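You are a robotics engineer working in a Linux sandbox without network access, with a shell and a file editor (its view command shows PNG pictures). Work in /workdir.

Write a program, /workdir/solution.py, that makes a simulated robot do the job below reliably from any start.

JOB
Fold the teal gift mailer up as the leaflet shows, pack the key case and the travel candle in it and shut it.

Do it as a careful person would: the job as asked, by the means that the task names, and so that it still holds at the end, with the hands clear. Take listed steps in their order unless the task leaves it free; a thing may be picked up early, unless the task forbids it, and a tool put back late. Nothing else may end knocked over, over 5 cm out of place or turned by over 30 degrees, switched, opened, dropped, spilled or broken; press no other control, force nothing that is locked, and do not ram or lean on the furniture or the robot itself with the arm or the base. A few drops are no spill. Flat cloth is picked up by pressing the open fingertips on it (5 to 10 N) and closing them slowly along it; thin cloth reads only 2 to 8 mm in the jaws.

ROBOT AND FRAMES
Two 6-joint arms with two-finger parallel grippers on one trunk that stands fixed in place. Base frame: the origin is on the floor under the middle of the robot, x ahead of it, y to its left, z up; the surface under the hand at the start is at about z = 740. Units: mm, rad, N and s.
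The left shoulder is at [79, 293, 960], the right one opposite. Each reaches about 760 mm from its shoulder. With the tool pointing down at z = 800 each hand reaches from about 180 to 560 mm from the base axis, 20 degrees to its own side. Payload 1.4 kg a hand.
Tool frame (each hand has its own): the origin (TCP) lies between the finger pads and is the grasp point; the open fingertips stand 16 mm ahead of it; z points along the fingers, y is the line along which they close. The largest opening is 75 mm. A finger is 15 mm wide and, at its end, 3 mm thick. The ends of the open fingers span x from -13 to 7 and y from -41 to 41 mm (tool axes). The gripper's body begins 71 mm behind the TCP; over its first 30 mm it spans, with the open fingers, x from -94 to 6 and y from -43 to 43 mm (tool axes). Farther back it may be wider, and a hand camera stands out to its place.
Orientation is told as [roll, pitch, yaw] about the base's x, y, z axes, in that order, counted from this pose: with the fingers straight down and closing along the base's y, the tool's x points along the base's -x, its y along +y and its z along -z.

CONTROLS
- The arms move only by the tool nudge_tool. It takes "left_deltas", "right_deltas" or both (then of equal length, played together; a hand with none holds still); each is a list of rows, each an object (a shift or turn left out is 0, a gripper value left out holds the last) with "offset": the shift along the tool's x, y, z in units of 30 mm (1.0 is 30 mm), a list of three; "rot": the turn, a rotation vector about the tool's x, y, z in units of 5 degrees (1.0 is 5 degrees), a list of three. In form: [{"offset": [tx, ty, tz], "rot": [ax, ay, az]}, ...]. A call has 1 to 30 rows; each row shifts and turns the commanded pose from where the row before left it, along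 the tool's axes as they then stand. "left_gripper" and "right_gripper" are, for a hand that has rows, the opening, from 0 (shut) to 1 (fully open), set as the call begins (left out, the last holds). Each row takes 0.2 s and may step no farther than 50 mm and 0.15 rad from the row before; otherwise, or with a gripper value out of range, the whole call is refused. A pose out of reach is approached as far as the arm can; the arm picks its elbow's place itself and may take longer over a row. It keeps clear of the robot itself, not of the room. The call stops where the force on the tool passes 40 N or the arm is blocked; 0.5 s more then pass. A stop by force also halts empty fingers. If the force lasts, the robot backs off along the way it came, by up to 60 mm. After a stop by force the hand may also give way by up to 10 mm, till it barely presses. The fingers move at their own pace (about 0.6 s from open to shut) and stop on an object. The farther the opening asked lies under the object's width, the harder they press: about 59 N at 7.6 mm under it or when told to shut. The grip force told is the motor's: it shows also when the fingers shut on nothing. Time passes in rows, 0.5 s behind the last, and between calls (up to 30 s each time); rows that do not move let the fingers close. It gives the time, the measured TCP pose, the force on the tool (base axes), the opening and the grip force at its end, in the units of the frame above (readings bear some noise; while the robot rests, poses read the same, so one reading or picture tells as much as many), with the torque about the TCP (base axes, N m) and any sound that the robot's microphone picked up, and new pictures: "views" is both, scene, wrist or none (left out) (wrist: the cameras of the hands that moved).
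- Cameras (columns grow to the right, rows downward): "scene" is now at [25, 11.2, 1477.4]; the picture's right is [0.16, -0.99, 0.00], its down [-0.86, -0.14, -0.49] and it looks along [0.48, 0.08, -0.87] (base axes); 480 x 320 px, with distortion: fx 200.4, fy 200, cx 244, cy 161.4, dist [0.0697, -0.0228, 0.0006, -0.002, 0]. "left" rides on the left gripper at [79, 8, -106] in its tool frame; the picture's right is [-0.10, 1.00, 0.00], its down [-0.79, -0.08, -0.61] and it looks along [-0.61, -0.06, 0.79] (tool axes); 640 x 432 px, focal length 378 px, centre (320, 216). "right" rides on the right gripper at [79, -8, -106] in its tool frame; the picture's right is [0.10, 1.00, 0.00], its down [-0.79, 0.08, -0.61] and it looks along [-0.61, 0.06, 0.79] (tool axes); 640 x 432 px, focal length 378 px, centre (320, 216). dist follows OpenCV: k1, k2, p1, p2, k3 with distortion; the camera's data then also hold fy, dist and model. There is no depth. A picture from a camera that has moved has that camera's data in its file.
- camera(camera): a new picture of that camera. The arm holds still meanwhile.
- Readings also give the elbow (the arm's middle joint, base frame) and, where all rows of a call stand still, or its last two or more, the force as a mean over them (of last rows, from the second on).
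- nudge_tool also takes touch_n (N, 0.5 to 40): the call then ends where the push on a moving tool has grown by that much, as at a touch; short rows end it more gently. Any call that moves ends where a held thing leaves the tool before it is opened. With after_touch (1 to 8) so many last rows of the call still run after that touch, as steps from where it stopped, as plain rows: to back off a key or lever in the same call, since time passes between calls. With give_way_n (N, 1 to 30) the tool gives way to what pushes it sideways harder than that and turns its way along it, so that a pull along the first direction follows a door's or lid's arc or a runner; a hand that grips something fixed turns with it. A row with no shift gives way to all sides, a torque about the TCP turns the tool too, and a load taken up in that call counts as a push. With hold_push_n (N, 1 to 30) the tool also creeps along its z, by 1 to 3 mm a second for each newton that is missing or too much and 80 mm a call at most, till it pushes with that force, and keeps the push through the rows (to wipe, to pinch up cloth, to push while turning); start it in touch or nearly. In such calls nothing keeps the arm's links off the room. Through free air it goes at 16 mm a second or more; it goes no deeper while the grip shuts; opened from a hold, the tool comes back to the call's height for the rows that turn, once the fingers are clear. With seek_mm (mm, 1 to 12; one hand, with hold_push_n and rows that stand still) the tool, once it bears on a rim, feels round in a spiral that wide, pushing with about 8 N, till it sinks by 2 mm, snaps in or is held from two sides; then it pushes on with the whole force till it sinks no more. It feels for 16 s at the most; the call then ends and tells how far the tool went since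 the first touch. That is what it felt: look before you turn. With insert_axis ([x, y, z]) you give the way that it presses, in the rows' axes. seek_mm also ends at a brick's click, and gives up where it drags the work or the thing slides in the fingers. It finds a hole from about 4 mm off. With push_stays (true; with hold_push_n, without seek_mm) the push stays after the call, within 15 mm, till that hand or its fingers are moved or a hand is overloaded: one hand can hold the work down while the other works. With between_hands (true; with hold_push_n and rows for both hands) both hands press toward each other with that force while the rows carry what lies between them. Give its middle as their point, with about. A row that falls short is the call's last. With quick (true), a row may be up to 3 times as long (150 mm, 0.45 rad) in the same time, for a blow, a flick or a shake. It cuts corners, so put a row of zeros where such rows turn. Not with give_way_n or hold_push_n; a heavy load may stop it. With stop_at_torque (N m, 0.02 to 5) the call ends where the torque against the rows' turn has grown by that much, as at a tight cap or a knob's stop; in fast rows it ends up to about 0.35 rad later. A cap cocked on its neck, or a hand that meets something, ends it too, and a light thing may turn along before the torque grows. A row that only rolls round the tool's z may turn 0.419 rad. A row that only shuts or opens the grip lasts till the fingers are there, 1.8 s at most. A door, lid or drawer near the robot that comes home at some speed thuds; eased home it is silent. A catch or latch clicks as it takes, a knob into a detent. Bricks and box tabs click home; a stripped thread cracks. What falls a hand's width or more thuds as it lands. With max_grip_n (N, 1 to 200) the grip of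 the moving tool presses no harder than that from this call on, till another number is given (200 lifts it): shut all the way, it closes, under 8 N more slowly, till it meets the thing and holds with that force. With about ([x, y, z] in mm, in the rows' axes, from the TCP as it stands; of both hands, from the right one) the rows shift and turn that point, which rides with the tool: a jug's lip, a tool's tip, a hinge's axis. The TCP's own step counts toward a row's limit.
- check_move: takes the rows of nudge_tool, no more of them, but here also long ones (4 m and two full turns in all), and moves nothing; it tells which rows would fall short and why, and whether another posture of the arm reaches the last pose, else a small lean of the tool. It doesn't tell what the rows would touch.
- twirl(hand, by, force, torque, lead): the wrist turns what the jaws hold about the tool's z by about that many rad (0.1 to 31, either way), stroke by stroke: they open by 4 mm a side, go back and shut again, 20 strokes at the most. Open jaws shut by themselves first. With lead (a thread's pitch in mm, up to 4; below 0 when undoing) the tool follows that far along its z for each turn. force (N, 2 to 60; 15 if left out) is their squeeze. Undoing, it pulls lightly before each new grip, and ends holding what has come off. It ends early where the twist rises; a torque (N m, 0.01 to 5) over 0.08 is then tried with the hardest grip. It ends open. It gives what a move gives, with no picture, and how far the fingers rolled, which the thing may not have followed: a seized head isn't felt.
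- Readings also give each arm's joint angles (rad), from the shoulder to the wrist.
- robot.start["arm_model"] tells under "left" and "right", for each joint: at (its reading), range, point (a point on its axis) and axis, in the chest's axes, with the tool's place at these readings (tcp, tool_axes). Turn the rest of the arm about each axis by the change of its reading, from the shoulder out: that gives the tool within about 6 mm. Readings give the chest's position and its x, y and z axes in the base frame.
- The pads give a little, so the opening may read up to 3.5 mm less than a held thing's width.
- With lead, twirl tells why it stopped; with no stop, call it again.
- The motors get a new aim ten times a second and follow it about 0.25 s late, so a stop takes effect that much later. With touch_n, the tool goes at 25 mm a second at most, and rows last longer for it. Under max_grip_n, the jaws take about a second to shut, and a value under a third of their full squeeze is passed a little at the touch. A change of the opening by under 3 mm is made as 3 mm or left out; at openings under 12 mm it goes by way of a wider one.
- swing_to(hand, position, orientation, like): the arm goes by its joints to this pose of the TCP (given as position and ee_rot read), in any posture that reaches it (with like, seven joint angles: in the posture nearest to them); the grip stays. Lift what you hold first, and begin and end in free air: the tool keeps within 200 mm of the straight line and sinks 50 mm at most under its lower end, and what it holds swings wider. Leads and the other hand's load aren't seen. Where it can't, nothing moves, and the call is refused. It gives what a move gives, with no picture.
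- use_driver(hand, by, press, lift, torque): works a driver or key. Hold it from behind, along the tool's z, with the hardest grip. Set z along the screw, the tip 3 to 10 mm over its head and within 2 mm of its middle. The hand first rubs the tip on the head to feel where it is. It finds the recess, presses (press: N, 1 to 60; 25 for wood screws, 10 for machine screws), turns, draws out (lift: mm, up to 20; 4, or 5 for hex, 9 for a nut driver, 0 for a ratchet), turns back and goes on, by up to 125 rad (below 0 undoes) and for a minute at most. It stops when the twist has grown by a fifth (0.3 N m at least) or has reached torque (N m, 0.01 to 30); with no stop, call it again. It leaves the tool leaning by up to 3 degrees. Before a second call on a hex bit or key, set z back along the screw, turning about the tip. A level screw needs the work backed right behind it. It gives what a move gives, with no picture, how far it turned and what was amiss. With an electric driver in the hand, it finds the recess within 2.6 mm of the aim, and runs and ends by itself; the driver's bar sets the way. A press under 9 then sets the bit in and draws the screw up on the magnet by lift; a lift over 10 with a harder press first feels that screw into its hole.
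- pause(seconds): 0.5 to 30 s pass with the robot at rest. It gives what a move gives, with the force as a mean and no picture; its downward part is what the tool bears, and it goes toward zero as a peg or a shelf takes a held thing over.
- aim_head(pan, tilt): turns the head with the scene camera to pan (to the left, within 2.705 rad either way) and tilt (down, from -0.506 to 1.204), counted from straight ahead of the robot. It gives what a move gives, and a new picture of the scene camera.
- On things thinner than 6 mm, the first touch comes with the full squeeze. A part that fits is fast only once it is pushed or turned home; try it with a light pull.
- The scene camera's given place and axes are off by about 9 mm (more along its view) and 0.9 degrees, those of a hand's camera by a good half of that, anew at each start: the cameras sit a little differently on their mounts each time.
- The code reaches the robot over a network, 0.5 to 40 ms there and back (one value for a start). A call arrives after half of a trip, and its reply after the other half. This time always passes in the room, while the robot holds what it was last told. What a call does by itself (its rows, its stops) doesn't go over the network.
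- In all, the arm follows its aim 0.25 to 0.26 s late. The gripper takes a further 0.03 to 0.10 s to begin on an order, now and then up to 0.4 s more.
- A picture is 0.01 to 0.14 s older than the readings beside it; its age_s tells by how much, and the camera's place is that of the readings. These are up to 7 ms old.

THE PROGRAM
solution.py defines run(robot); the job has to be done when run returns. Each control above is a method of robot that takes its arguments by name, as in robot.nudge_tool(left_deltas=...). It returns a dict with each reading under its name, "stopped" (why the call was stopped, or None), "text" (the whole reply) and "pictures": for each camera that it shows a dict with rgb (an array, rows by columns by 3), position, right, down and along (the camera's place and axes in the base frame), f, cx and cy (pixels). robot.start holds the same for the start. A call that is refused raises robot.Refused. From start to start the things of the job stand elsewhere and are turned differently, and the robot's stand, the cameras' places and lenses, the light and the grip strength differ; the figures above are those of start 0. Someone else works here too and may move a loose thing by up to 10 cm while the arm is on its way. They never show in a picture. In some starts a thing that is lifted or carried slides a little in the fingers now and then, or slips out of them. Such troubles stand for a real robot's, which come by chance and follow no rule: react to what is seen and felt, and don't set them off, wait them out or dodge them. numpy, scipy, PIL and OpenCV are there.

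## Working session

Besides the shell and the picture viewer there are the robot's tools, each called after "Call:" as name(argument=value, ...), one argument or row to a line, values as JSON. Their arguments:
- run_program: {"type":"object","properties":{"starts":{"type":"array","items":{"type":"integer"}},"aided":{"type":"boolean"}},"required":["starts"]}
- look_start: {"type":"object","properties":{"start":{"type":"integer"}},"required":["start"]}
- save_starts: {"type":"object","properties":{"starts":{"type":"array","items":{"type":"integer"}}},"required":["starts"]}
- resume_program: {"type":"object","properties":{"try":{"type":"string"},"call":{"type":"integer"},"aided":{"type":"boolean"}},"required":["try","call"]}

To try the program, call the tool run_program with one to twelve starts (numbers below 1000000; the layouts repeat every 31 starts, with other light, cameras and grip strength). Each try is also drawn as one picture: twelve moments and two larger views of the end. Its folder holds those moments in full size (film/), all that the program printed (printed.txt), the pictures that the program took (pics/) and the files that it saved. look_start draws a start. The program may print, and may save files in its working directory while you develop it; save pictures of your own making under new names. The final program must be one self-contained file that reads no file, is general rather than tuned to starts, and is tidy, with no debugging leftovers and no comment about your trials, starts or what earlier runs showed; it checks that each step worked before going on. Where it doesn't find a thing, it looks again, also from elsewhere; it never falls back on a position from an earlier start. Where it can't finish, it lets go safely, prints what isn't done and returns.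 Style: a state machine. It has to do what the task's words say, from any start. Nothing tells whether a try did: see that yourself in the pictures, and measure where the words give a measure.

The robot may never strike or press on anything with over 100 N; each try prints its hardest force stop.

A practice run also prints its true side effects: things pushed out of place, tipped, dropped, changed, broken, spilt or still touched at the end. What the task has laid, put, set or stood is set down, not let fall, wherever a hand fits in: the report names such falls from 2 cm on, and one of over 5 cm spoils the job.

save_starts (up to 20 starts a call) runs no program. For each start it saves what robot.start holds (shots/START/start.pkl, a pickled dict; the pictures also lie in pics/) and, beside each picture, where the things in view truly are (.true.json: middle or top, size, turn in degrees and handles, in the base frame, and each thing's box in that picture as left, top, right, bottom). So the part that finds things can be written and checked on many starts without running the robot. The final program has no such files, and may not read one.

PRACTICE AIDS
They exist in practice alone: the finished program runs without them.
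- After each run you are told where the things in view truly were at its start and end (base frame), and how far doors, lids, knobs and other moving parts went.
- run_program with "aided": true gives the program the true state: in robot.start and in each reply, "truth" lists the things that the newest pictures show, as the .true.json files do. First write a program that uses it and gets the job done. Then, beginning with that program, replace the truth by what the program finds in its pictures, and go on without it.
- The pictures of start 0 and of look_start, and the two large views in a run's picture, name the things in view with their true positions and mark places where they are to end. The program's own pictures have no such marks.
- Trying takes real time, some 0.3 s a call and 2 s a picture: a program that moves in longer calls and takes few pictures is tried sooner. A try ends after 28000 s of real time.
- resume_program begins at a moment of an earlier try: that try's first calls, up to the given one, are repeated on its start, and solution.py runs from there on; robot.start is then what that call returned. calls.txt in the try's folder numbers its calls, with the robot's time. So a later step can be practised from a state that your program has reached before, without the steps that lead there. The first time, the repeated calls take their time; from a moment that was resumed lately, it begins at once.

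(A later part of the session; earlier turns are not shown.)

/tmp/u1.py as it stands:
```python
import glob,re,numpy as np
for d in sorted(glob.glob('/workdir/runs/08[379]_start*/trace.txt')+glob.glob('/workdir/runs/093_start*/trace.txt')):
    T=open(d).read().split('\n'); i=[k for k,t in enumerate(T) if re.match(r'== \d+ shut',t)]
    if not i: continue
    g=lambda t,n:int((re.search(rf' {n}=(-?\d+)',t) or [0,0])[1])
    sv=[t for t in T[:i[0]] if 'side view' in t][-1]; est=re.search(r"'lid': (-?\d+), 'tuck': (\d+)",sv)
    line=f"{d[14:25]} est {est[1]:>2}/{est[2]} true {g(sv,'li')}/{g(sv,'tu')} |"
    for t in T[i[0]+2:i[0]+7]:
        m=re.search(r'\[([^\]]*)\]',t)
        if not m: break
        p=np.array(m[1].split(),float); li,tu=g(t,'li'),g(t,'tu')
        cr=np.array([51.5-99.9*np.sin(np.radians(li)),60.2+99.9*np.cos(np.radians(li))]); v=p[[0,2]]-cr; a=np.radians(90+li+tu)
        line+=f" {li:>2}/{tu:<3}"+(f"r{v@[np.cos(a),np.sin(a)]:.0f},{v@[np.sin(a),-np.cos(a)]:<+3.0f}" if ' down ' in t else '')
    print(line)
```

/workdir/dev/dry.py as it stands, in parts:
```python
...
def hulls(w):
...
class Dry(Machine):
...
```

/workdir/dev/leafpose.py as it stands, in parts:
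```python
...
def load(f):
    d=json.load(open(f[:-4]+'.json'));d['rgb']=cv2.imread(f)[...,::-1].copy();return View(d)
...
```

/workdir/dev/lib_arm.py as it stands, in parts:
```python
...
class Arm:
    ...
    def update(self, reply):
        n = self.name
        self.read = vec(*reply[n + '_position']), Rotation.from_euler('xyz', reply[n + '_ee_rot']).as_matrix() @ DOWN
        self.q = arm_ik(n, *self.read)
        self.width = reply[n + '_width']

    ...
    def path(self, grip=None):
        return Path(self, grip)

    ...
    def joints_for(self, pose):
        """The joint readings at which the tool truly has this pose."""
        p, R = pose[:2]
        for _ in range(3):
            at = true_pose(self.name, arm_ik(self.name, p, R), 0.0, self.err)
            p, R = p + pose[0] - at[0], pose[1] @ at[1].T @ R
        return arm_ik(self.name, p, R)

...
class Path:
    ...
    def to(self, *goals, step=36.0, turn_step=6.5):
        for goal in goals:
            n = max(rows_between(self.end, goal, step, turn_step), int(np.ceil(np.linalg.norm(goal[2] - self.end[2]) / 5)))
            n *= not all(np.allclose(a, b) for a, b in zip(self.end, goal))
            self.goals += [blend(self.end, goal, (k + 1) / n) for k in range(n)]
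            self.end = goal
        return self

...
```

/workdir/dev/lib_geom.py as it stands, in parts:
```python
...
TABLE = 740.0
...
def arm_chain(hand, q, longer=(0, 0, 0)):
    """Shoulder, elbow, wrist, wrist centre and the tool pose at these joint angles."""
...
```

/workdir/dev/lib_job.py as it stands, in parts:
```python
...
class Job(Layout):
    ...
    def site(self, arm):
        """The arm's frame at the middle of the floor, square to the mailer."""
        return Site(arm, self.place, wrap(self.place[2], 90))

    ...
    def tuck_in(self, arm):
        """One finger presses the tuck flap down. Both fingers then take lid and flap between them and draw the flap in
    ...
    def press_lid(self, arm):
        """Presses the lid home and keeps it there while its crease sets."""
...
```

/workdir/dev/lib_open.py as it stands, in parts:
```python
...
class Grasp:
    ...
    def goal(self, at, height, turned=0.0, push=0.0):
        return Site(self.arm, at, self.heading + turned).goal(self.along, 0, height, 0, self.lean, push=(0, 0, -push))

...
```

```bash
cd /workdir && cut -c1-260 runs/093_start71/trace.txt | head -40; awk '/== .* tuck_flap/{f=1} f' runs/093_start66/trace.txt | cut -c1-250 | head -80
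```

```text
== 0 survey
4 5s mount [  85.3    7.9 -111.9] True  | [386.3 -30.   11.9] 
5 5s mount [ 68.8  -4.8 -96.7] True  | [386.3 -30.   11.9] 
7 7s blank [384.  -25.6  12.5] 0.92  | [386. -30.  12.] 
22 29s blank [383.9 -25.6  12.5] 0.92  | [386. -30.  12.] 
22 29s calibrated [3, 3] [392.4 -25.7  12.1] 0.50  | [386. -30.  12.] 
23 29s plan [664.  152.    2.4] [478. -30. 180.] [447.5 -14.2 227.4]  | [386. -30.  12.] 
== 23 clear_table
24 29s item travel candle [ 496.8 -228.9    0. ] 0.69  | [386. -30.  12.]  [ 487. -233.  749. -130.]
25 29s item key case [456.9 360.  -54. ] 0.77  | [386. -30.  12.]  [453. 357. 748. -55.]
28 33s close look travel candle right 0.00 30 [ 498.3 -228.3    0. ] 0.73  | [386.4 -30.   11.8]  [ 487. -233.  749. -130.]
31 36s last look travel candle [ 502.2 -228.6    0. ] 0.59  | [386.4 -30.   11.8]  [ 487. -233.  749. -130.]
33 40s gripped [ 500.8 -228.1  745. ] 47.90  | [386.4 -30.   11.8] 
38 45s set aside [ 404. -392.] -0.00  | [386.4 -30.   11.8] 
== 39 clear_table
40 48s item travel candle [ 401.4 -390.6    0. ] 0.78  | [386. -30.  12.]  [ 390. -394.  749. -130.]
41 48s item key case [456.9 360.  -55.5] 0.79  | [386. -30.  12.]  [453. 357. 748. -55.]
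== 41 line_up
42 48s blank [392.6 -25.8  12.1] 0.90  | [386. -30.  12.] 
== 45 line_up
46 61s blank [ 480.4 -160.5   22.9] 0.91  | [ 472.7 -165.7   22.2] 
== 49 line_up
50 73s blank [ 514.2 -112.9   69.8] 0.91  | [ 507.2 -118.7   69.1] 
== 53 line_up
54 85s blank [504.6 -62.2 120.5] 0.90  | [497.9 -67.6 119.9] 
FAIL 56 right hand out of reach, approached as far as the arm can: row 3 (row 3: the arm would meet the robot's body; short by 5.0 mm
== 64 line_up
65 102s blank [504.5 -62.2 120.5] 0.90  | [498. -68. 120.] 
FAIL 67 right hand out of reach, approached as far as the arm can: row 4 (row 4: the arm would meet the robot's body; short by 7.0 mm
== 75 line_up
76 119s blank [504.6 -62.2 120.5] 0.90  | [498. -68. 120.] 
FAIL 78 right hand out of reach, approached as far as the arm can: row 4 (row 4: the arm would meet the robot's body; short by 7.0 mm
== 86 line_up
87 136s blank [504.6 -62.2 120.5] 0.90  | [498. -68. 120.] 
FAIL 89 right hand out of reach, approached as far as the arm can: row 3 (row 3: the arm would meet the robot's body; short by 3.0 mm
== 97 line_up
98 152s blank [504.6 -62.2 120.5] 0.90  | [498. -68. 120.] 
FAIL 100 right hand out of reach, approached as far as the arm can: row 4 (row 4: the arm would meet the robot's body; short by 7.0 mm
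== 108 line_up
109 169s blank [504.6 -62.2 120.5] 0.91  | [498. -68. 120.] 
== 344 tuck_flap
347 649s wall held [-16.3  83.9  49.7] 8.70 fr=90 ba=89 tL=94 iL=86 wL=94 tR=94 iR=87 wR=96 | [463.7 -87.7 -89.7] 
348 649s fit [469.4 -85.5 -89.7] 0.88 fr=90 ba=89 tL=94 wL=94 wR=96 | [463.7 -87.7 -89.7] 
350 655s tuck held [ 51.4  51.1 199. ] 2.20 fr=90 ba=89 tL=94 wL=94 wR=96 | [463.7 -87.7 -89.7] 
351 657s tuck over [ 43.9  53.7 192. ] 2.20 fr=90 ba=88 li=-4 tu=39 tL=94 wL=94 wR=96 | [463.7 -87.7 -89.7] 
352 659s tuck over [ 39.5  53.3 173.5] 2.20 fr=90 ba=86 li=-8 tu=77 tL=94 wL=94 wR=96 | [463.7 -87.7 -89.7] 
353 660s tuck over [ 38.9  50.3 152.1] 2.20 fr=90 ba=86 li=-5 tu=106 tL=94 wL=94 wR=96 | [470.  -88.3 -92.9] 
357 669s free fr=90 ba=90 tu=56 tL=94 wL=94 wR=96 | [466.3 -88.  -90. ] 
364 681s fit [399.   18.2 -89.9] 0.88 1 37 fr=90 ba=90 tu=56 oL=90 tL=94 iL=86 wL=94 tR=94 iR=85 wR=96 | [395.3  17.7 -90.6] 
366 685s side view {'lid': 3, 'tuck': 56} 0.96 fr=90 tu=56 oL=90 tL=94 iL=86 beL=89 wL=94 oR=90 tR=94 iR=85 wR=96 | [395.1  17.6 -90.7] 
== 366 shut
370 692s over tuck [  9.5  10.4 200.2] fr=90 ba=90 tu=56 tL=94 iL=86 beL=89 wL=94 oR=90 tR=94 iR=85 wR=96 | [395.3  17.5 -90.8] 
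371 694s down 3 56 [ 15.7  10.7 185.1] [ 12.7 181.7] fr=90 ba=90 tu=57 tL=94 iL=86 beL=89 wL=94 oR=90 tR=94 iR=85 wR=96 | [395.3  17.5 -90.8] 
372 695s down 6 75 [  4.2   9.3 170.1] [  1.8 167.1] ba=90 li=6 tu=72 oL=90 tL=94 iL=86 beL=89 wL=94 oR=90 tR=94 iR=85 wR=96 | [395.1  17.7 -90.7] 
373 696s down 8 92 [ -5.2  11.8 153.7] [ -2.  153.5] ba=90 li=7 tu=94 oL=90 tL=94 iL=86 beL=89 wL=94 oR=90 tR=94 iR=85 wR=96 | [395.1  17.7 -90.7] 
374 697s down 9 108 [ -6.2  12.2 140.2] [ -0.4 141.9] ba=90 li=9 tu=108 oL=90 tL=94 iL=86 beL=89 wL=94 oR=90 tR=94 iR=85 wR=96 | [395.1  17.7 -90.7] 
375 698s beak 11.00 [ 28.7  12.2 130.8] [ 38.3 135. ] 38.40 [ 60.7 104.8  31. ] fr=90 ba=91 li=15 tu=121 oL=90 tL=94 iL=86 wL=94 oR=90 tR=94 iR=85 wR=96 | [394.6  18.  -90.3] 
376 700s beak 20.50 [ 22.8  13.2 127.2] [ 26.1 131.7] 38.40 [63.3 70.9 32.5] fr=90 ba=91 li=16 tu=130 oL=90 tL=94 iL=86 wL=94 oR=90 tR=94 iR=86 wR=96 | [389.8  22.6 -88.7] 
377 701s beak 30.00 [ 12.1  13.5 121.3] [ 14.7 126.6] 38.40 [57.2 33.9 36. ] fr=90 ba=91 li=24 tu=134 oL=90 tL=94 iL=86 wL=94 oR=90 tR=94 iR=86 wR=96 | [386.2  24.  -88.8] 
378 702s beak 39.50 [  3.4  13.8 112.5] [  4.2 119.6] 38.40 [55.2 20.2 37.7] fr=90 ba=91 li=34 tu=136 oL=90 tL=94 iL=86 wL=94 oR=90 tR=94 iR=86 wR=96 | [385.8  24.4 -88.7] 
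379 704s beak 49.00 [ -4.5  13.7 103.6] [ -4.9 111. ] 38.40 [55.2 20.1 37.8] fr=90 ba=91 li=44 tu=137 oL=90 tL=94 iL=86 wL=94 oR=90 tR=94 iR=86 wR=96 | [385.8  24.4 -88.7] 
380 705s beak 58.50 [-9.9 14.  94.5] [-12.5 101. ] 38.60 [55.2 19.8 37.9] fr=90 ba=91 li=54 tu=137 oL=90 tL=94 iL=86 wL=94 oR=90 tR=94 iR=86 wR=96 | [385.8  24.4 -88.7] 
381 706s beak 68.00 [-12.9  14.6  88.7] [-18.4  89.8] 38.60 [55.2 19.7 37.9] fr=90 ba=91 li=59 tu=137 oL=90 tL=94 iL=86 wL=94 oR=90 tR=94 iR=86 wR=96 | [385.8  24.4 -88.7] 
382 708s tuck let go [-12.4  12.5  89.3] fr=90 ba=91 li=59 tu=125 oL=90 tL=94 iL=86 wL=94 oR=90 tR=94 iR=86 wR=96 | [383.8  23.2 -88.8] 
FAIL 383 stopped in row 10 (right hand): the arm was blocked; the commanded pose is now the measured one
== 391 shut
392 725s fit [388.8  24.  -87.3] 0.94 136 103 tL=94 wL=94 | [385.  23. -88.] 
394 728s side view {'lid': 36, 'tuck': 80} 0.95 fr=90 li=33 tu=81 oL=90 tL=94 iL=86 wL=94 oR=90 tR=94 iR=86 wR=96 | [385.1  22.9 -88. ] 
398 736s over tuck [-60.7  11.5 129.3] fr=90 li=33 tu=81 oL=90 tL=94 iL=86 wL=94 oR=90 tR=94 iR=86 wR=96 | [379.6  23.  -89. ] 
399 737s down 36 80 [-41.5   8.2 128.7] [-43.7 124.7] fr=90 li=34 tu=83 oL=90 tL=94 iL=86 wL=94 oR=90 tR=94 iR=86 wR=96 | [379.6  23.  -89. ] 
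400 738s down 39 80 [-44.7  10.6 120.9] [-47.  119.6] fr=90 li=35 tu=91 oL=90 tL=94 iL=86 wL=94 oR=90 tR=94 iR=86 wR=96 | [379.6  23.  -89. ] 
401 739s down 41 92 [-46.5  16.2 102.1] [-44.2 109.3] fr=90 li=36 tu=106 oL=90 tL=94 iL=86 wL=94 oR=90 tR=94 iR=86 wR=96 | [379.6  23.  -89. ] 
402 740s down 42 108 [-39.1  17.7  91.2] [-36.5 100.4] fr=90 li=39 tu=117 oL=90 tL=94 iL=86 wL=94 oR=90 tR=94 iR=86 wR=96 | [379.9  23.4 -89.3] 
403 742s beak 44.00 [-6.9 18.  98.6] [ -0.3 115.7] 38.40 [58.3 15.6 42.7] fr=90 li=54 tu=126 oL=90 tL=94 iL=86 wL=94 oR=90 tR=94 iR=86 wR=96 | [380.1  24.4 -89.3] 
404 742s beak 48.00 [-9.5 18.2 96.6] [ -4. 112.] 38.10 [58.3 15.6 42.7] fr=90 li=56 tu=126 oL=90 tL=94 iL=86 wL=94 oR=90 tR=94 iR=86 wR=96 | [380.1  24.4 -89.3] 
405 743s beak 52.00 [-11.4  18.6  92.6] [ -7.5 108. ] 38.40 [58.3 15.6 42.7] fr=90 li=60 tu=126 oL=90 tL=94 iL=86 wL=94 oR=90 tR=94 iR=86 wR=96 | [380.1  24.4 -89.3] 
406 744s beak 56.00 [-13.3  18.6  89.9] [-10.7 103.7] 38.10 [58.3 15.6 42.6] fr=90 li=62 tu=128 oL=90 tL=94 iL=86 wL=94 oR=90 tR=94 iR=86 wR=96 | [380.1  24.4 -89.3] 
407 745s beak 60.00 [-14.7  18.6  86.1] [-13.6  99.3] 38.10 [58.5 15.5 42.6] fr=90 li=66 tu=128 oL=90 tL=94 iL=86 wL=94 oR=90 tR=94 iR=86 wR=96 | [380.4  24.3 -89.7] 
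408 746s beak 64.00 [-14.5  18.7  87.7] [-16.1  94.6] 38.10 [58.8 15.4 42.4] fr=90 li=64 tu=130 oL=90 tL=94 iL=86 wL=94 oR=90 tR=94 iR=86 wR=96 | [380.6  24.1 -89.8] 
409 747s beak 68.00 [-13.2  17.1  88.2] [-18.4  89.8] 38.10 [59.8 14.9 42.2] fr=90 li=64 tu=132 oL=90 tL=94 iL=86 wL=94 oR=90 tR=94 iR=86 wR=96 | [381.9  22.7 -90. ] 
410 749s tuck let go [-16.1  16.1  82.7] fr=90 li=70 tu=104 oL=90 tL=94 iL=86 wL=94 oR=90 tR=94 iR=86 wR=96 | [381.1  22.3 -90. ] 
FAIL 411 stopped in row 11 (right hand): the arm was blocked; the commanded pose is now the measured one
== 419 shut
420 766s fit [381.3  24.9 -88.5] 0.92 120 103 tL=94 wL=94 | [378.  25. -89.] 
422 770s side view {'lid': 45, 'tuck': 80} 0.94 fr=90 li=41 tu=81 tL=94 iL=86 wL=94 oR=90 tR=94 iR=86 wR=96 | [377.7  24.6 -89.2] 
426 777s over tuck [-70.7   9.5 113.3] fr=90 li=41 tu=81 tL=94 iL=86 wL=94 oR=90 tR=94 iR=86 wR=96 | [374.2  26.2 -89.4] 
427 779s down 45 80 [-50.8   7.6 113.4] [-52.7 109. ] fr=90 li=43 tu=83 tL=94 iL=86 wL=94 oR=90 tR=94 iR=86 wR=96 | [374.2  26.2 -89.4] 
428 780s down 48 80 [-54.6  11.5 103.7] [-55.1 103.4] fr=90 li=44 tu=90 tL=94 iL=86 wL=94 oR=90 tR=94 iR=86 wR=96 | [374.2  26.2 -89.4] 
429 780s down 50 92 [-52.   17.5  87.7] [-50.7  93.7] fr=90 li=45 tu=102 tL=94 iL=86 wL=94 oR=90 tR=94 iR=86 wR=96 | [374.2  26.2 -89.4] 
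430 781s down 51 108 [-40.4  17.5  80.2] [-41.7  86.2] fr=90 li=41 tu=106 tL=94 iL=86 wL=94 oR=90 tR=94 iR=86 wR=96 | [374.3  26.5 -89.6] 
431 783s beak 53.00 [ -7.5  11.8 106.5] [ -8.3 106.9] 50.10 [56.2 17.7 41.3] fr=90 li=45 tu=116 tL=94 iL=86 wL=94 oR=90 tR=94 iR=86 wR=96 | [371.7  23.  -87.9] 1
432 783s beak 55.50 [ -9.5  10.8 104.6] [-10.3 104.3] 50.10 [56.2 17.6 41.3] fr=90 li=48 tu=116 tL=94 iL=86 wL=94 oR=90 tR=94 iR=86 wR=96 | [371.7  22.2 -87.2] 1
433 784s beak 58.00 [-11.1  10.2 102.4] [-12.2 101.5] 50.10 [56.1 17.6 41.3] fr=90 li=50 tu=116 tL=94 iL=86 wL=94 oR=90 tR=94 iR=86 wR=96 | [372.2  21.  -86.9] 2
434 785s beak 60.50 [-13.4   9.6 100.4] [-13.9  98.7] 49.80 [56.1 17.5 41.4] fr=90 li=53 tu=116 tL=94 iL=86 wL=94 oR=90 tR=94 iR=86 wR=96 | [371.8  21.2 -86.1] 2
435 786s beak 63.00 [-13.5   8.5  98.9] [-15.5  95.8] 49.80 [56.2 17.5 41.3] fr=90 li=54 tu=116 tL=94 iL=86 wL=94 oR=90 tR=94 iR=86 wR=96 | [372.5  20.3 -84.3] 2
436 786s beak 65.50 [-13.1   8.2  99.1] [-17.   92.9] 49.80 [56.3 17.4 41.3] fr=90 li=54 tu=117 tL=94 iL=86 wL=94 oR=90 tR=94 iR=86 wR=96 | [372.6  19.7 -83.9] 2
437 787s beak 68.00 [-14.2   6.5  98. ] [-18.4  89.8] 49.80 [56.6 17.3 41.4] fr=90 li=55 tu=117 tL=94 iL=86 wL=94 oR=90 tR=94 iR=86 wR=96 | [372.9  18.2 -83.2] 2
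438 789s tuck let go [  9.    5.6 115.3] fr=90 li=28 tu=116 tL=94 iL=86 wL=94 oR=90 tR=94 iR=86 wR=96 | [374.7  18.9 -85.9] 
440 794s shut [ 4.1 -0.2 91. ] fr=90 li=46 tu=138 tL=94 iL=86 wL=94 oR=90 tR=94 iR=86 wR=96 | [362.2  12.  -88. ] 4
441 805s pressed [ 4.4 -0.7 90.7] fr=90 li=46 tu=138 tL=94 iL=86 wL=94 oR=90 tR=94 iR=86 wR=96 | [362.4  11.7 -87.8] 4
445 811s fit [346.7  20.  -88.9] 0.91 121 tL=93 wL=94 | [343.  20. -90.] 
447 814s side view {'lid': 36, 'tuck': 80} 0.95 fr=90 li=34 tu=82 oL=90 tL=93 iL=86 wL=94 oR=90 tR=94 iR=86 wR=96 | [343.4  20.1 -89.8] 
FAIL 448 the lid is not shut
== 450 shut
451 820s fit [346.7  19.9 -89. ] 0.91 129 80 tL=93 wL=94 | [343.  20. -90.] 
453 824s side view {'lid': 36, 'tuck': 80} 0.94 fr=90 li=34 tu=82 tL=93 iL=86 wL=94 oR=90 tR=94 iR=86 wR=96 | [343.4  20.1 -89.7] 
457 831s over tuck [-60.4  10.  131.9] fr=90 li=34 tu=82 tL=93 iL=86 wL=94 oR=90 tR=94 iR=86 wR=96 | [343.4  20.1 -89.7] 
458 832s down 36 80 [-41.8   8.8 126.2] [-43.7 124.7] fr=90 li=34 tu=82 tL=93 iL=86 wL=94 oR=90 tR=94 iR=86 wR=96 | [343.4  20.1 -89.7] 
459 833s down 39 80 [-46.2  11.8 117.1] [-47.  119.6] fr=90 li=41 tu=82 tL=93 iL=86 wL=94 oR=90 tR=94 iR=86 wR=96 | [343.4  20.1 -89.7] 
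460 834s down 41 92 [-46.9  16.9 100.9] [-44.2 109.3] fr=90 li=45 tu=94 tL=93 iL=86 wL=94 oR=90 tR=94 iR=86 wR=96 | [343.8  20.1 -89.9] 
461 835s down 42 108 [-41.3  19.4  88.6] [-36.5 100.4] fr=90 li=49 tu=106 tL=93 iL=86 wL=94 oR=90 tR=94 iR=86 wR=96 | [345.2  20.8 -90.7] 
462 836s beak 44.00 [-7.5 20.6 96.4] [ -0.3 115.7] 38.10 [58.  16.3 42.9] fr=90 li=60 tu=115 tL=93 iL=86 wL=94 oR=90 tR=94 iR=86 wR=96 | [345.3  21.8 -91. ] 
463 837s beak 48.00 [-10.2  20.6  93.5] [ -4. 112.] 38.10 [58.  16.2 42.8] fr=90 li=63 tu=115 tL=93 iL=86 wL=94 oR=90 tR=94 iR=86 wR=96 | [345.7  22.1 -91.1] 
464 838s beak 52.00 [-12.5  21.3  90.4] [ -7.5 108. ] 38.10 [58.  16.2 42.8] fr=90 li=66 tu=115 tL=93 iL=86 wL=94 oR=90 tR=94 iR=86 wR=96 | [345.5  22.  -91.4] 
465 839s beak 56.00 [-13.7  22.4  87.7] [-10.7 103.7] 38.10 [58.1 16.2 42.8] fr=90 li=68 tu=115 tL=93 iL=86 wL=94 oR=90 tR=94 iR=86 wR=96 | [345.7  21.9 -91.7] 
466 840s beak 60.00 [-13.6  20.6  89. ] [-13.6  99.3] 38.10 [58.5 16.1 42.7] fr=90 li=66 tu=120 tL=93 iL=86 wL=94 oR=90 tR=94 iR=86 wR=96 | [346.2  21.5 -92. ] 
467 841s beak 64.00 [-11.7  17.9  89.7] [-16.1  94.6] 37.80 [58.9 16.  42.5] fr=90 li=65 tu=124 tL=93 iL=86 wL=94 oR=90 tR=94 iR=86 wR=96 | [346.7  20.7 -92.3] 
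468 842s beak 68.00 [-11.7  17.5  89.8] [-18.4  89.8] 37.80 [58.9 16.  42.5] fr=90 li=65 tu=125 tL=93 iL=86 wL=94 oR=90 tR=94 iR=86 wR=96 | [346.7  20.7 -92.3] 
469 844s tuck let go [-18.1  15.6  80.2] fr=90 li=74 tu=102 tL=93 iL=86 wL=94 oR=90 tR=94 iR=86 wR=96 | [345.2  20.1 -92.1] 
471 849s shut [-24.1  13.2  57.6] fr=89 li=91 tu=88 tL=93 iL=86 wL=94 oR=90 tR=94 iR=86 wR=96 | [344.8  20.1 -91.9] 
```

```bash
cd /workdir && python3 /tmp/u1.py; cat /tmp/m4.py; cat dev/tidy.py
```

```text
083_start35 est  0/56 true 0/57 |  0/58 r37,+4   4/65 r35,+3   7/85 r32,+2   8/103r33,+1  10/117
083_start36 est  3/56 true 0/55 |  2/58 r43,+6   6/75 r39,+3   7/96 r42,+3   9/109r44,+2  15/121
083_start37 est  3/56 true 0/56 |  2/58 r42,+3   6/75 r39,+2   7/97 r46,+2   9/111r46,+3  14/123
083_start38 est  3/56 true 0/54 |  0/56 r41,+1   5/67 r36,+3   7/86 r37,+2   8/103r40,+2  13/114
083_start41 est  3/56 true 0/56 |  0/56 r46,+2   5/70 r39,+2   6/90 r43,+2   7/106r46,+1  13/118
083_start44 est  3/56 true 0/56 |  3/60 r38,+6   6/74 r37,+3   8/95 r40,+2  11/109r40,+1  16/119
083_start46 est  3/56 true 0/54 |  2/60 r40,+4   5/70 r41,+3   7/91 r41,+3   8/103r45,+2  15/112
083_start47 est  3/56 true 0/56 |  0/56 r44,+3   5/69 r37,+3   7/88 r40,+2   8/106r44,+2  14/118
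083_start49 est  3/56 true 0/54 |  2/56 r42,+4   5/69 r39,+3   7/86 r40,+2   8/103r43,+2  14/114
083_start54 est  6/48 true 0/52 |  2/57 r45,+3   6/75 r42,+3   7/95 r46,+2   8/110r50,+2  16/122
083_start60 est  3/56 true 0/54 |  3/60 r42,+4   6/74 r41,+3   8/94 r43,+4   8/108r49,+2  17/120
087_start32 est  3/56 true 0/56 |  0/57 r45,+1   6/70 r37,+3   7/91 r41,+2   8/108r45,+1  15/118
087_start39 est  0/56 true 0/56 |  0/56 r41,+4   6/69 r31,+1   8/91 r36,+1  11/106r35,+1  15/117
087_start45 est  3/56 true 0/55 |  2/58 r43,+3   5/70 r41,+2   6/92 r45,+2   8/106r47,+2  15/116
087_start50 est  3/56 true 0/56 |  2/57 r44,+4   6/72 r38,+2   8/94 r41,+3   9/108r43,+2  15/119
087_start51 est  6/48 true 0/53 |  0/55 r50,+1   6/73 r42,+3   7/92 r45,+2   8/109r48,+3  15/119
087_start58 est  3/56 true 0/57 |  2/58 r45,+5   6/74 r40,+2   7/95 r47,+2  10/107r47,+1  18/119
087_start61 est  3/56 true 0/56 |  2/59 r41,+3   5/70 r39,+2   7/90 r40,+2   7/106r47,+1  15/116
087_start66 est  3/56 true 0/55 |  0/57 r46,+1   5/72 r42,+2   6/93 r47,+1   8/107r49,+2  17/118
087_start68 est  0/64 true 0/58 |  3/64 r35,+3   7/73 r32,+2   9/94 r37,+3  12/108r38,+2  17/119
087_start72 est  3/56 true 0/54 |  2/59 r43,+4   6/73 r38,+3   8/93 r43,+3   8/108r49,+2  18/119
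087_start79 est  3/56 true 0/56 |  2/58 r42,+5   6/74 r38,+3   7/95 r43,+3   8/108r45,+2  15/119
087_start91 est  3/56 true 0/54 |  2/58 r43,+3   6/72 r39,+2   7/93 r44,+2  10/108r44,+3  17/119
089_start31 est  3/56 true 0/56 |  2/58 r42,+3   6/72 r38,+2   7/92 r45,+2   8/107r49,+1  17/117
089_start33 est  3/56 true 0/55 |  2/59 r41,+3   6/73 r37,+2   8/94 r41,+3   9/108r46,+2  13/124
089_start34 est  3/56 true 0/54 |  3/58 r39,+3   6/70 r39,+2   8/91 r42,+1   9/105r46,+1  17/115
089_start39 est  0/56 true 0/54 |  0/54 r40,+2   5/67 r34,+2   8/86 r34,+2   9/103r36,+2  14/116
089_start42 est  3/56 true 0/56 |  2/57 r42,+4   6/70 r37,+2   7/91 r41,+2   9/107r44,+1  13/121
089_start58 est  3/56 true 0/56 |  2/58 r44,+3   6/72 r41,+2   8/95 r46,+2  10/107r48,+1  19/120
089_start61 est  3/56 true 0/53 |  3/60 r42,+3   6/70 r40,+2   8/92 r44,+2   9/107r48,+1  18/118
089_start66 est  3/56 true 0/55 |  2/59 r42,+3   6/73 r39,+2   6/97 r48,+2   9/110r48,+2  16/122
089_start67 est  3/56 true 0/54 |  2/57 r43,+5   6/70 r36,+3   7/88 r42,+2   8/106r45,+3  14/117
089_start69 est  3/56 true 0/55 |  2/58 r43,+4   5/72 r41,+1   6/93 r48,+1   8/106r50,+0  17/116
089_start72 est  3/56 true 0/55 |  0/56 r46,+2   5/70 r39,+3   8/90 r37,+3   9/106r41,+3  13/122
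093_start34 est  3/56 true 0/56 |  0/63 r50,+2   0/62 r48,-15  0/72 r47,-16 -2/86 r50,-19  5/92 
093_start41 est  3/56 true 0/55 |  2/57 r40,+4   6/71 r37,+3   7/92 r42,+3   8/107r44,+3  14/119
093_start42 est  3/56 true 0/56 |  2/58 r41,+5   5/70 r39,+3   7/90 r41,+2   8/106r45,+2  14/117
093_start48 est  3/56 true 0/54 |  2/56 r40,+3   6/70 r38,+3   8/89 r39,+2   8/106r45,+2  14/118
093_start63 est  3/56 true 0/56 |  2/58 r44,+4   5/70 r41,+2   6/92 r45,+2   8/107r48,+2  15/119
093_start66 est  3/56 true 0/56 |  0/57 r44,+1   6/72 r38,+3   7/94 r45,+3   9/108r46,+2  15/121
093_start78 est  3/56 true 0/56 |  0/56 r46,+1   6/71 r37,+3   7/92 r41,+3   8/105r44,+2  14/117
093_start81 est  3/56 true 0/55 |  2/60 r44,+3   5/72 r41,+2   7/91 r42,+2   8/108r47,+2  16/118
093_start85 est  3/56 true 0/55 |  2/58 r42,+3   5/70 r41,+2   7/90 r43,+1   8/106r48,+1  15/118
093_start98 est  3/56 true 0/54 |  3/60 r41,+4   6/75 r38,+3   7/95 r44,+2  10/109r44,+2  16/120
exec(open('/workdir/dev/sweep.py').read())
LF=pickle.load(open('/workdir/dev/leaf2.pkl','rb'));import json
def planned(k):
    x,edge=LF[k];t=json.load(open(f'/workdir/shots/{k}/pics/000_scene.true.json'))['things'];t=[a for a in t if a['name']=='teal gift mailer'][0]
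    j=Sweep((*t['centre'][:2],t['yaw']));g=Layout.plan.__globals__;g['find_leaflet']=lambda v:x;g['near_edge']=lambda v:edge;j.plan(None);return j
if __name__=='__main__':
  for k in sorted(LF,key=lambda k:LF[k][0][0]+0.6*LF[k][0][1]):
    j=planned(k);w=np.array(j.turning_way);txt=f'L{k} {LF[k][0].round()} from {j.place} pivot {j.first_pivot} work {j.work_place[:2]} turn y {w[:,1].min():.0f} n {len(w)} mid {w[np.abs(w[:,2]-225).argmin(),:2]}'
    if len(sys.argv)>1 and str(k) in sys.argv[1:]:
        j.place=j.work_place.copy();j.go(*ALL);txt+='\n    '+' '.join(f'{a}/{b}:{v:.0f}' for (a,b),v in j.gaps(LF[k][0]).items())+'\n    '+' '.join(f'{a}/{b}:{v[0]:.2f},{v[1]:.0f}' for (a,b),v in j.worst.items() if v[0]<0.15 or v[1]<220)
    print(txt)
# python3 dev/tidy.py [out] : the library without its trace lines -> the final solution.py
import ast, sys, builtins
out = sys.argv[1] if len(sys.argv) > 1 else '/workdir/solution.py'
src = ''.join(open('/workdir/dev/lib_%s.py' % f).read() for f in ('geom', 'see', 'fit', 'arm', 'open', 'job', 'run'))
src = '\n'.join(l for l in src.split('\n') if not l.strip().startswith('self.trace('))
src = src.replace('''except self.mishaps as trouble:
            return False''', '''except self.mishaps:
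            return False''')
src = src.rstrip('\n') + '\n\n\ndef run(robot):\n    Machine(robot).run()\n'
assert 'trace' not in src and 'truth' not in src and 'open(' not in src
tree = ast.parse(src)
loads = {n.id for n in ast.walk(tree) if isinstance(n, ast.Name) and isinstance(n.ctx, ast.Load)}
attrs = {n.attr for n in ast.walk(tree) if isinstance(n, ast.Attribute) and isinstance(n.ctx, ast.Load)}
strings = {n.value for n in ast.walk(tree) if isinstance(n, ast.Constant) and isinstance(n.value, str)}
known = set(dir(builtins))
for n in ast.walk(tree):
    if isinstance(n, (ast.FunctionDef, ast.ClassDef)):
        known.add(n.name)
        if n.name not in loads | attrs | strings and not n.name.startswith('__') and n.name != 'run': print('unused', n.name)
    if isinstance(n, ast.Name) and isinstance(n.ctx, ast.Store): known.add(n.id)
    if isinstance(n, ast.arg): known.add(n.arg)
    if isinstance(n, ast.alias): known.add(n.asname or n.name); (n.asname or n.name) in loads or print('unused import', n.name)
    if isinstance(n, ast.ExceptHandler) and n.name: known.add(n.name)
    if isinstance(n, ast.Attribute) and isinstance(n.ctx, ast.Store) and n.attr not in attrs: print('unused attribute', n.attr)
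    if isinstance(n, ast.FunctionDef):
        used = {m.id for m in ast.walk(n) if isinstance(m, ast.Name) and isinstance(m.ctx, ast.Load)}
        made = {m.id for m in ast.walk(n) if isinstance(m, ast.Name) and isinstance(m.ctx, ast.Store)} | {a.arg for a in n.args.args}
        if made - used - {'_', 'self'}: print('unused in', n.name, made - used - {'_', 'self'})
for n in tree.body:
    if isinstance(n, ast.Assign):
        for t in ast.walk(n.targets[0]):
            if isinstance(t, ast.Name) and t.id not in loads: print('unused constant', t.id)
print('unknown names', loads - known, '| lines', src.count('\n'), '| longest', max(map(len, src.split('\n'))))
open(out, 'w').write(src)
```

View /workdir/runs/093_start34/film.png

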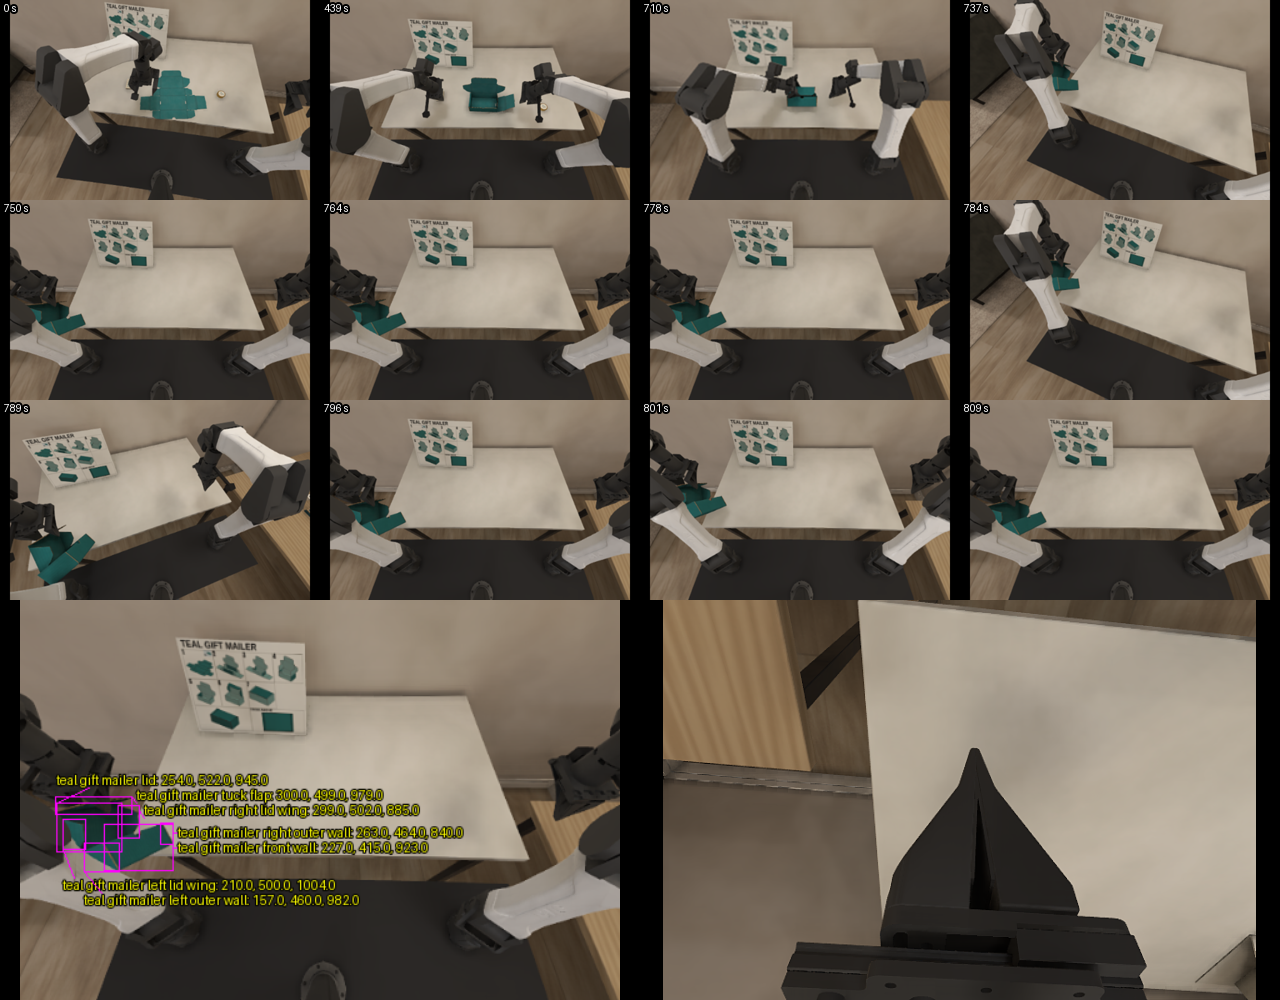

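```bash
cd /workdir && cat dev/sweep.py | head -70; python3 -c "
import pickle;e=pickle.load(open('dev/errs.pkl','rb'));print(type(e),list(e)[:40] if hasattr(e,'keys') else len(e))"; sed -n '380,386p' runs/093_start66/calls.txt; cat runs/093_start66/printed.txt; cat /tmp/r7.py
```

```text
# dry run of the states from front_wall on: points swept by hands and mailer, per state; clearance to the leaflet
exec(open('/workdir/dev/dry.py').read())
def leaf_gap(pts,x,depth=215):
    l=(pts-vec(x[0],x[1],TABLE))@rot_z(x[2]);a=np.radians(31)
    d=np.stack([np.maximum(l[:,2]*np.sin(a)-l[:,0]*np.cos(a),np.maximum(l[:,0]-depth,l[:,2]-265)),np.maximum(-l[:,1],l[:,1]-414)],1)
    return np.where((d>0).all(1),np.linalg.norm(d,axis=1),d.max(1))
class Sweep(Dry):
    verbose=False
    def __init__(s,place):
        Dry.__init__(s,place);s.swept={};s.state=None;s.worst={};s.fit_box=lambda*a:True;s.body.allows=lambda*a,**k:True;s.last=vec(*place)
    def add(s,key,p): s.swept.setdefault((s.state,key),[]).append(p[(p[:,0]>430)&(p[:,1]>-130)])
    def fake_play(s,*paths,**o):
        for p in paths:
            a=p.arm;p.wait(max(0,1-len(p.goals)))
            if p.grip is not None:a.width=max(p.grip,4.5*('max_grip_n' in o))
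            Q=np.array([a.joints_for(g) for g in p.goals]);m=np.minimum(Q-JOINT_LOW,JOINT_HIGH-Q).min()
            C=[arm_chain(a.name,q+a.jacobian(q)@g[2]/JOINT_STIFFNESS)[-1] for q,g in zip(Q,p.goals)]
            body=min(min([999]+[x[0] for x in (c[0]+c[1]@at for c in C) if x[2]<top]) for at,top in (((-44,0,-166.3),975),((79,0,-106),900)))
            w=s.worst.setdefault((s.state,a.name[0]),[9,999]);w[0]=min(w[0],m);w[1]=min(w[1],body)
            for g in p.goals[::2]+p.goals[-1:]:s.add(a.name[0],hulls(a.width)[1][::2]@g[1].T+g[0])
            a.goal=p.end;a.q=a.q_goal=Q[-1]
        s.add('box',np.concatenate([v[::5] for v in world_pts(s.place,s.angles).values()]))
    def go(s,*states):
        for st in states:
            s.state=st;s.body.clicks+=1
            if st.endswith('_wall') and st[:4] in('left','righ'):s.clicks_before=-1;s.press_side=lambda a,c,f=Machine.press_side:(setattr(s.body,'clicks',s.body.clicks+1),f(s,a,c))
            getattr(s,st)()
        s.swept={k:np.concatenate(v) for k,v in s.swept.items()};return s
    def gaps(s,x,below=20): return {k:g for k,p in s.swept.items() if len(p) for g in [leaf_gap(p,x).min()] if g<below}
ALL=[k for k in list(STATES)[list(STATES).index('front_wall'):] if k in ('front_wall','back_wall','turn_round','left_ears','right_ears','right_wall','left_wall','left_wing','right_wing','tuck_flap','shut')]
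<class 'tuple'> 2
380 705.0 s nudge_tool
381 706.2 s nudge_tool
382 708.5 s nudge_tool
383 711.5 s nudge_tool
384 712.4 s nudge_tool
385 714.4 s nudge_tool
386 715.3 s nudge_tool
laying the blank straight: stopped in row 14 (right hand): the arm was blocked (hand on something outside); the commanded pose is now the measured one
shutting the lid: stopped in row 10 (right hand): the arm was blocked; the commanded pose is now the measured one
shutting the lid: stopped in row 11 (right hand): the arm was blocked; the commanded pose is now the measured one
shutting the lid: the lid is not shut
The mailer is folded, packed and shut.
exec(open('/workdir/dev/dry.py').read())
import glob
def rowsof(e,h):
    rows=e['kw'].get(h+'_deltas');p,R=e['arms'][h]['sent'];out=[(p,R)]
    for r in rows[::-1]:
        R=R@turn(vec(*r['rot'])*5).T;p=p-R@vec(*r['offset'])*30;out.append((p,R))
    return out[::-1]
ok=[];tip=lambda g:g[0]+TIP*g[1][:,2]
for R_ in ('083','085','087','089'):
  for d in sorted(glob.glob(f'/workdir/runs/{R_}_start*')):
    L,P=pickle.load(open(d+'/log.pkl','rb'));T=open(d+'/trace.txt').read().split('\n');st=[(int(t.split()[1]),t.split()[2]) for t in T if t.startswith('==')]
    for e in L:
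        if e['name']!='nudge_tool':continue
        why=e['reply'].get('stopped') or '';state=[s for n,s in st if n<e['n']][-1]
        for h in SIDE:
            if h+'_deltas' not in e['kw']:continue
            W=rowsof(e,h);Q=np.array([arm_ik(h,*g) for g in W]);D=np.abs(np.diff(Q,axis=0))
            if 'blocked' in why and h in why:
                k=int(re.search(r'row (\d+)',why)[1]);r=e['reply'];rd=vec(*r[h+'_position']),Rotation.from_euler('xyz',r[h+'_ee_rot']).as_matrix()@DOWN
                print(d[14:],e['n'],state,h,f'row {k}/{len(D)} maxstep {D.max():.2f} j{D.max(0).argmax()+1} at {D.max(1).argmax()+1} off',tip(rd)-tip(W[k]),'dq',np.round(arm_ik(h,*rd)-Q[k],2).tolist(),why[why.index('blocked'):][:45])
            else:ok.append((D.max(),state,h,d[14:],e['n'],len(D)-D.max(1).argmax()))
a=np.array([o[0] for o in ok]);print(len(a),[(t,int((a>t).sum())) for t in (0.15,0.2,0.25,0.3,0.35,0.4,0.5)])
for o in sorted(ok,reverse=True)[:12]:print(o)
```

```bash
cd /workdir && cat dev/dry.py; python3 -c "
import pickle;e=pickle.load(open('dev/errs.pkl','rb'));print([type(x) for x in e]); print([ (k,type(v)) for k,v in list(e[0].items())[:5]] if hasattr(e[0],'items') else len(e[0]))"
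```

```text
# offline dry run: perfect arms, prints reach margins and clearances for each play()
import sys,pickle
src=''.join(open('/workdir/dev/'+f).read() for f in ('lib_geom.py','lib_see.py','lib_fit.py','lib_arm.py','lib_open.py','lib_job.py','lib_run.py','extra.py') if __import__('os').path.exists('/workdir/dev/'+f))
exec(src)
from scipy.spatial import ConvexHull
np.set_printoptions(precision=1,suppress=True,linewidth=170)
def short(c): return c[:2] if isinstance(c, str) else ''.join(w[0] for w in c[0].split()) + 'LR'[c[1] > 0]
PTS={}
for n,(pa,at,ax,ol) in PANELS.items():
    g=np.stack(np.meshgrid(np.arange(ol[:,0].min(),ol[:,0].max(),6),np.arange(ol[:,1].min(),ol[:,1].max(),6)),-1).reshape(-1,2)
    g=[p for p in g if cv2.pointPolygonTest(ol.astype('f4'),tuple(map(float,p)),False)>0]
    for a,b in zip(ol,np.roll(ol,-1,0)): g+=list(np.linspace(a,b,int(np.linalg.norm(b-a)/2.5)+2))
    PTS[n]=np.c_[np.array(g),np.full(len(g),1.3)]
HC={}
def hulls(w):
    w=round(w)
    if w not in HC:
        H=hand_hulls(w);pts=[]
        for h in H:
            c=ConvexHull(h)
            for s in c.simplices:
                for a,b in((0,1),(1,2),(0,2)):pts+=list(np.linspace(h[s[a]],h[s[b]],6))
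        HC[w]=[ConvexHull(h).equations for h in H],np.unique(np.round(pts),axis=0)
    return HC[w]
PART=['tip','fing','tip','fing','rail','body','wrist','cam']
def gap(goal,w,pts):
    l=(pts-goal[0])@goal[1];d=[(l@e[:,:3].T+e[:,3]).max(1).min() for e in hulls(w)[0]];k=int(np.argmin(d));return d[k],PART[k]
def world_pts(place,angles):
    o,A=box_frame(place);return {n:(PTS[n]@R.T+t)@A.T+o for n,(R,t) in panel_frames(angles).items()}
class Fake:
    class Refused(Exception):pass
    def __init__(s):
        s.start=pickle.load(open('/workdir/shots/3/start.pkl','rb'))
class Dry(Machine):
    verbose=True
    def __init__(s,place,**angles):
        Machine.__init__(s,Fake());s.place=vec(*place);s.play=s.body.play=s.fake_play;s.body.settle=lambda*a,**k:None;s.t=0;s.body.pause=s.fake_pause;s.body.look=lambda*a:None
        for a in s.arms:a.goal=Site(a).goal(330,300,140);a.q=a.joints_for(a.goal)
    def fake_pause(s,t):s.t+=t
    def trace(s,label,*m):
        if s.verbose:print('--',label,round(s.t))
    def look_over(s,*a,**k):pass
    def confirm(s,*a,**k):pass
    def fake_play(s,*paths,**o):
        n=max(1,*(len(p.goals) for p in paths));s.t+=0.2*n+0.5*np.ceil(n/30);W=world_pts(s.place,s.angles);out=[]
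        for p in paths:
            p.wait(n-len(p.goals))
            if p.grip is not None:p.arm.width=max(p.grip,4.5*('max_grip_n' in o))
        G={a:[a.goal]*n for a in s.arms};G.update({p.arm:p.goals for p in paths})
        for p in paths:
            a=p.arm;Q=np.array([a.joints_for(g) for g in p.goals]);m=np.minimum(Q-JOINT_LOW,JOINT_HIGH-Q);k,j=np.unravel_index(m.argmin(),m.shape)
            t=f'{a.name[0].upper()}'
            if m.min()<0.15:t+=f' JOINT{j+1} {m.min():.2f}@{k}'
            C=[arm_chain(a.name,q+a.jacobian(q)@g[2]/JOINT_STIFFNESS)[-1] for q,g in zip(Q,p.goals)]
            for nm,at,top in (('WRISTX',(-44,0,-166.3),975),('CAMX',(79,0,-106),900)):
                wx=min([999]+[x[0] for x in (c[0]+c[1]@at for c in C) if x[2]<top])
                if wx<220:t+=f' {nm} {wx:.0f}'
            low=min(((hulls(a.width)[1][hulls(a.width)[1][:,2]<-20]@g[1].T+g[0])[:,2].min()-TABLE) for g in p.goals)
            if low<22:t+=f' low {low:.0f}'
            for name,pts in W.items():
                if np.ptp(pts[:,2])<3 and pts[:,2].max()<TABLE+4:continue
                d=[gap(g,a.width,pts) for g in p.goals];k=int(np.argmin([x[0] for x in d]))
                if d[k][0]<9:t+=f' {short(name)}:{d[k][1]} {d[k][0]-1.3:.0f}@{k}'
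            out.append(t)
        d=[min(gap(l,s.left.width,hulls(s.right.width)[1]@r[1].T+r[0])[0],gap(r,s.right.width,hulls(s.left.width)[1]@l[1].T+l[0])[0]) for l,r in zip(G[s.left],G[s.right])]
        wr=min(np.linalg.norm((l[0]-44*l[1][:,0]-166.3*l[1][:,2])-(r[0]-44*r[1][:,0]-166.3*r[1][:,2])) for l,r in zip(G[s.left],G[s.right]))
        if min(d)<70 or wr<170:out.append(f'HANDS {min(d):.0f}@{np.argmin(d)} wr {wr:.0f}')
        for p in paths:p.arm.goal=p.end;p.arm.q=p.arm.q_goal=p.arm.joints_for(p.end)
        if s.verbose:print(f'   n={n}',' | '.join(out))

SHOTS=[]
def draw(j,goals=None,label='',views=((0,15),(90,8),(0,89)),size=330,sc=0.72):
    """orthographic pictures (azimuth from the robot's side, elevation) of box and hands"""
    o,A=box_frame(j.place);polys=[]
    for n,(R,t) in panel_frames(j.angles).items():
        P=(np.c_[PANELS[n][3],np.full(len(PANELS[n][3]),1.3)]@R.T+t)@A.T+o;polys.append((P,(120,110,20),True))
    for a,col in ((j.left,(60,60,220)),(j.right,(60,160,60))):
        g=(goals or {}).get(a,a.goal)
        for h in hand_hulls(a.width):polys.append((h@g[1].T+g[0],col,False))
    ims=[]
    for az,el in views:
        V=rot_z(az)@rot_y(el);im=np.full((size,size,3),255,'uint8');c=o+(0,0,90)
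        for P,col,fill in polys:
            q=(P-c)@V;uv=np.round((np.c_[-q[:,1],-q[:,2]]*sc+size/2)*4).astype('i4')
            if not fill:uv=cv2.convexHull(uv)
            ov=im.copy();cv2.fillPoly(ov,[uv],col,shift=2);im=cv2.addWeighted(ov,0.13,im,0.87,0);cv2.polylines(im,[uv],True,col,1,cv2.LINE_AA,2)
        ims.append(im)
    im=np.vstack(ims);cv2.putText(im,label,(3,14),0,0.5,(0,0,0),1);SHOTS.append(im)
def save_shots():cv2.imwrite('/workdir/v/a.png',np.hstack(SHOTS))
[<class 'list'>, <class 'dict'>]
52
```

```bash
cd /workdir && cat > /tmp/w1.py <<'E'
exec(open('/workdir/dev/dry.py').read())
E=pickle.load(open('/workdir/dev/errs.pkl','rb'));print(list(E[1])[:8],E[0][0] if len(E[0]) else 0)
np.set_printoptions(precision=2,suppress=True,linewidth=170)
j=Dry((399,18,-90));a=j.right;hold=j.site(a)
def backing(lid):
    u, w = np.interp(lid, (24, 34), (61, 53.3)), np.interp(lid, (8, 34), (115, 18))
    return hold.goal(u, w, 38, -35, 14, 50, (6.5, 0))
beside = hold.goal(30, 180, 70, -15, 14, 35)
a.goal=backing(68)
p=a.path().to(backing(24),backing(0),beside)
for k,g in enumerate(p.goals):
    q=a.joints_for(g);C=arm_chain('right',q);print(k+1,q,'wrist',C[2].round(),'centre',C[3].round(),'low',((hulls(0)[1]@g[1].T+g[0])[:,2].min()-TABLE).round())
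E
python3 /tmp/w1.py
```

```text
['left', 'right'] 076_start0
1 [ 0.33  1.21  0.91  0.97  0.67 -0.14] wrist [ 539. -135.  976.] centre [ 543. -133.  902.] low 36.0
2 [ 0.29  1.22  0.9   1.02  0.67 -0.2 ] wrist [ 546. -152.  976.] centre [ 547. -152.  902.] low 36.0
3 [ 0.24  1.2   0.93  1.08  0.68 -0.29] wrist [ 552. -181.  976.] centre [ 547. -182.  902.] low 36.0
4 [ 0.18  1.2   0.94  1.15  0.68 -0.39] wrist [ 557. -210.  975.] centre [ 546. -212.  902.] low 36.0
5 [ 0.15  1.01  1.24  0.94  0.74 -0.28] wrist [ 527. -227.  992.] centre [ 524. -228.  918.] low 44.0
6 [ 0.13  0.87  1.45  0.78  0.8  -0.19] wrist [ 498. -242. 1008.] centre [ 501. -242.  934.] low 52.0
7 [ 0.11  0.74  1.63  0.66  0.87 -0.11] wrist [ 469. -255. 1023.] centre [ 478. -254.  949.] low 60.0
8 [ 0.09  0.62  1.78  0.57  0.94 -0.04] wrist [ 442. -267. 1037.] centre [ 455. -265.  964.] low 67.0
```

```bash
cd /workdir && cat > /tmp/w2.py <<'E'
exec(open('/workdir/dev/dry.py').read())
j=Dry((402,20,-90))
j.angles.update({'front':89,'back':89,'lid':0,'tuck':56})
for s in (1,-1): j.angles.update({('outer',s):90,('top',s):90,('inner',s):90,('front ear',s):88,('back ear',s):88,('wing',s):95})
orig=j.fake_play
def play(*paths,**o):
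    if len(paths)==1 and paths[0].arm is j.right and j.angles['lid']>=70: print('skip retreat');return
    orig(*paths,**o)
j.play=play
j.tuck_in(j.left);j.press_lid(j.left)
E
python3 /tmp/w2.py
```

```text
   n=16 L | R
-- over tuck 4
   n=4 L tu:tip -1@3
-- down 5
   n=4 L li:tip 3@3 tu:tip -4@3
-- down 6
   n=3 L li:tip 5@2 tu:tip -3@2
-- down 7
   n=2 L li:tip 8@0 tu:tip -3@1
-- down 8
   n=4 L li:fing -5@3 tu:fing -5@3 | R
-- beak 10
   n=4 L li:fing -6@0 tu:fing -6@0 | R ba:tip 5@1 oR:tip 6@0 beR:tip 6@1
-- beak 11
   n=4 L li:fing -6@0 tu:fing -6@0 | R ba:tip 3@1 li:fing 5@1 wR:fing 7@0 | HANDS 67@1 wr 356
-- beak 12
   n=4 L li:fing -5@0 tu:fing -5@0 | R ba:tip 0@0 li:tip 1@1 | HANDS 52@3 wr 346
-- beak 14
   n=4 L li:fing -5@0 tu:fing -5@0 | R ba:tip 0@0 li:tip 1@0 | HANDS 50@3 wr 358
-- beak 15
   n=4 L li:fing -4@0 tu:fing -4@0 | R ba:tip 0@0 li:tip 1@0 | HANDS 48@2 wr 371
-- beak 16
   n=3 L JOINT4 0.10@2 fr:tip -1@2 li:fing -3@0 tu:fing -3@0 | R ba:tip 0@0 li:tip 1@0 | HANDS 52@0 wr 383
-- beak 17
   n=9 L fr:tip -0@0 li:tip -3@7 tu:fing 3@0 | HANDS 55@8 wr 352
-- tuck let go 20
skip retreat
   n=9 L li:fing -6@7 tu:rail 2@7 | HANDS 55@2 wr 310
-- shut 22
-- pressed 32
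   n=5 L li:tip -0@0 | HANDS 53@4 wr 310
```

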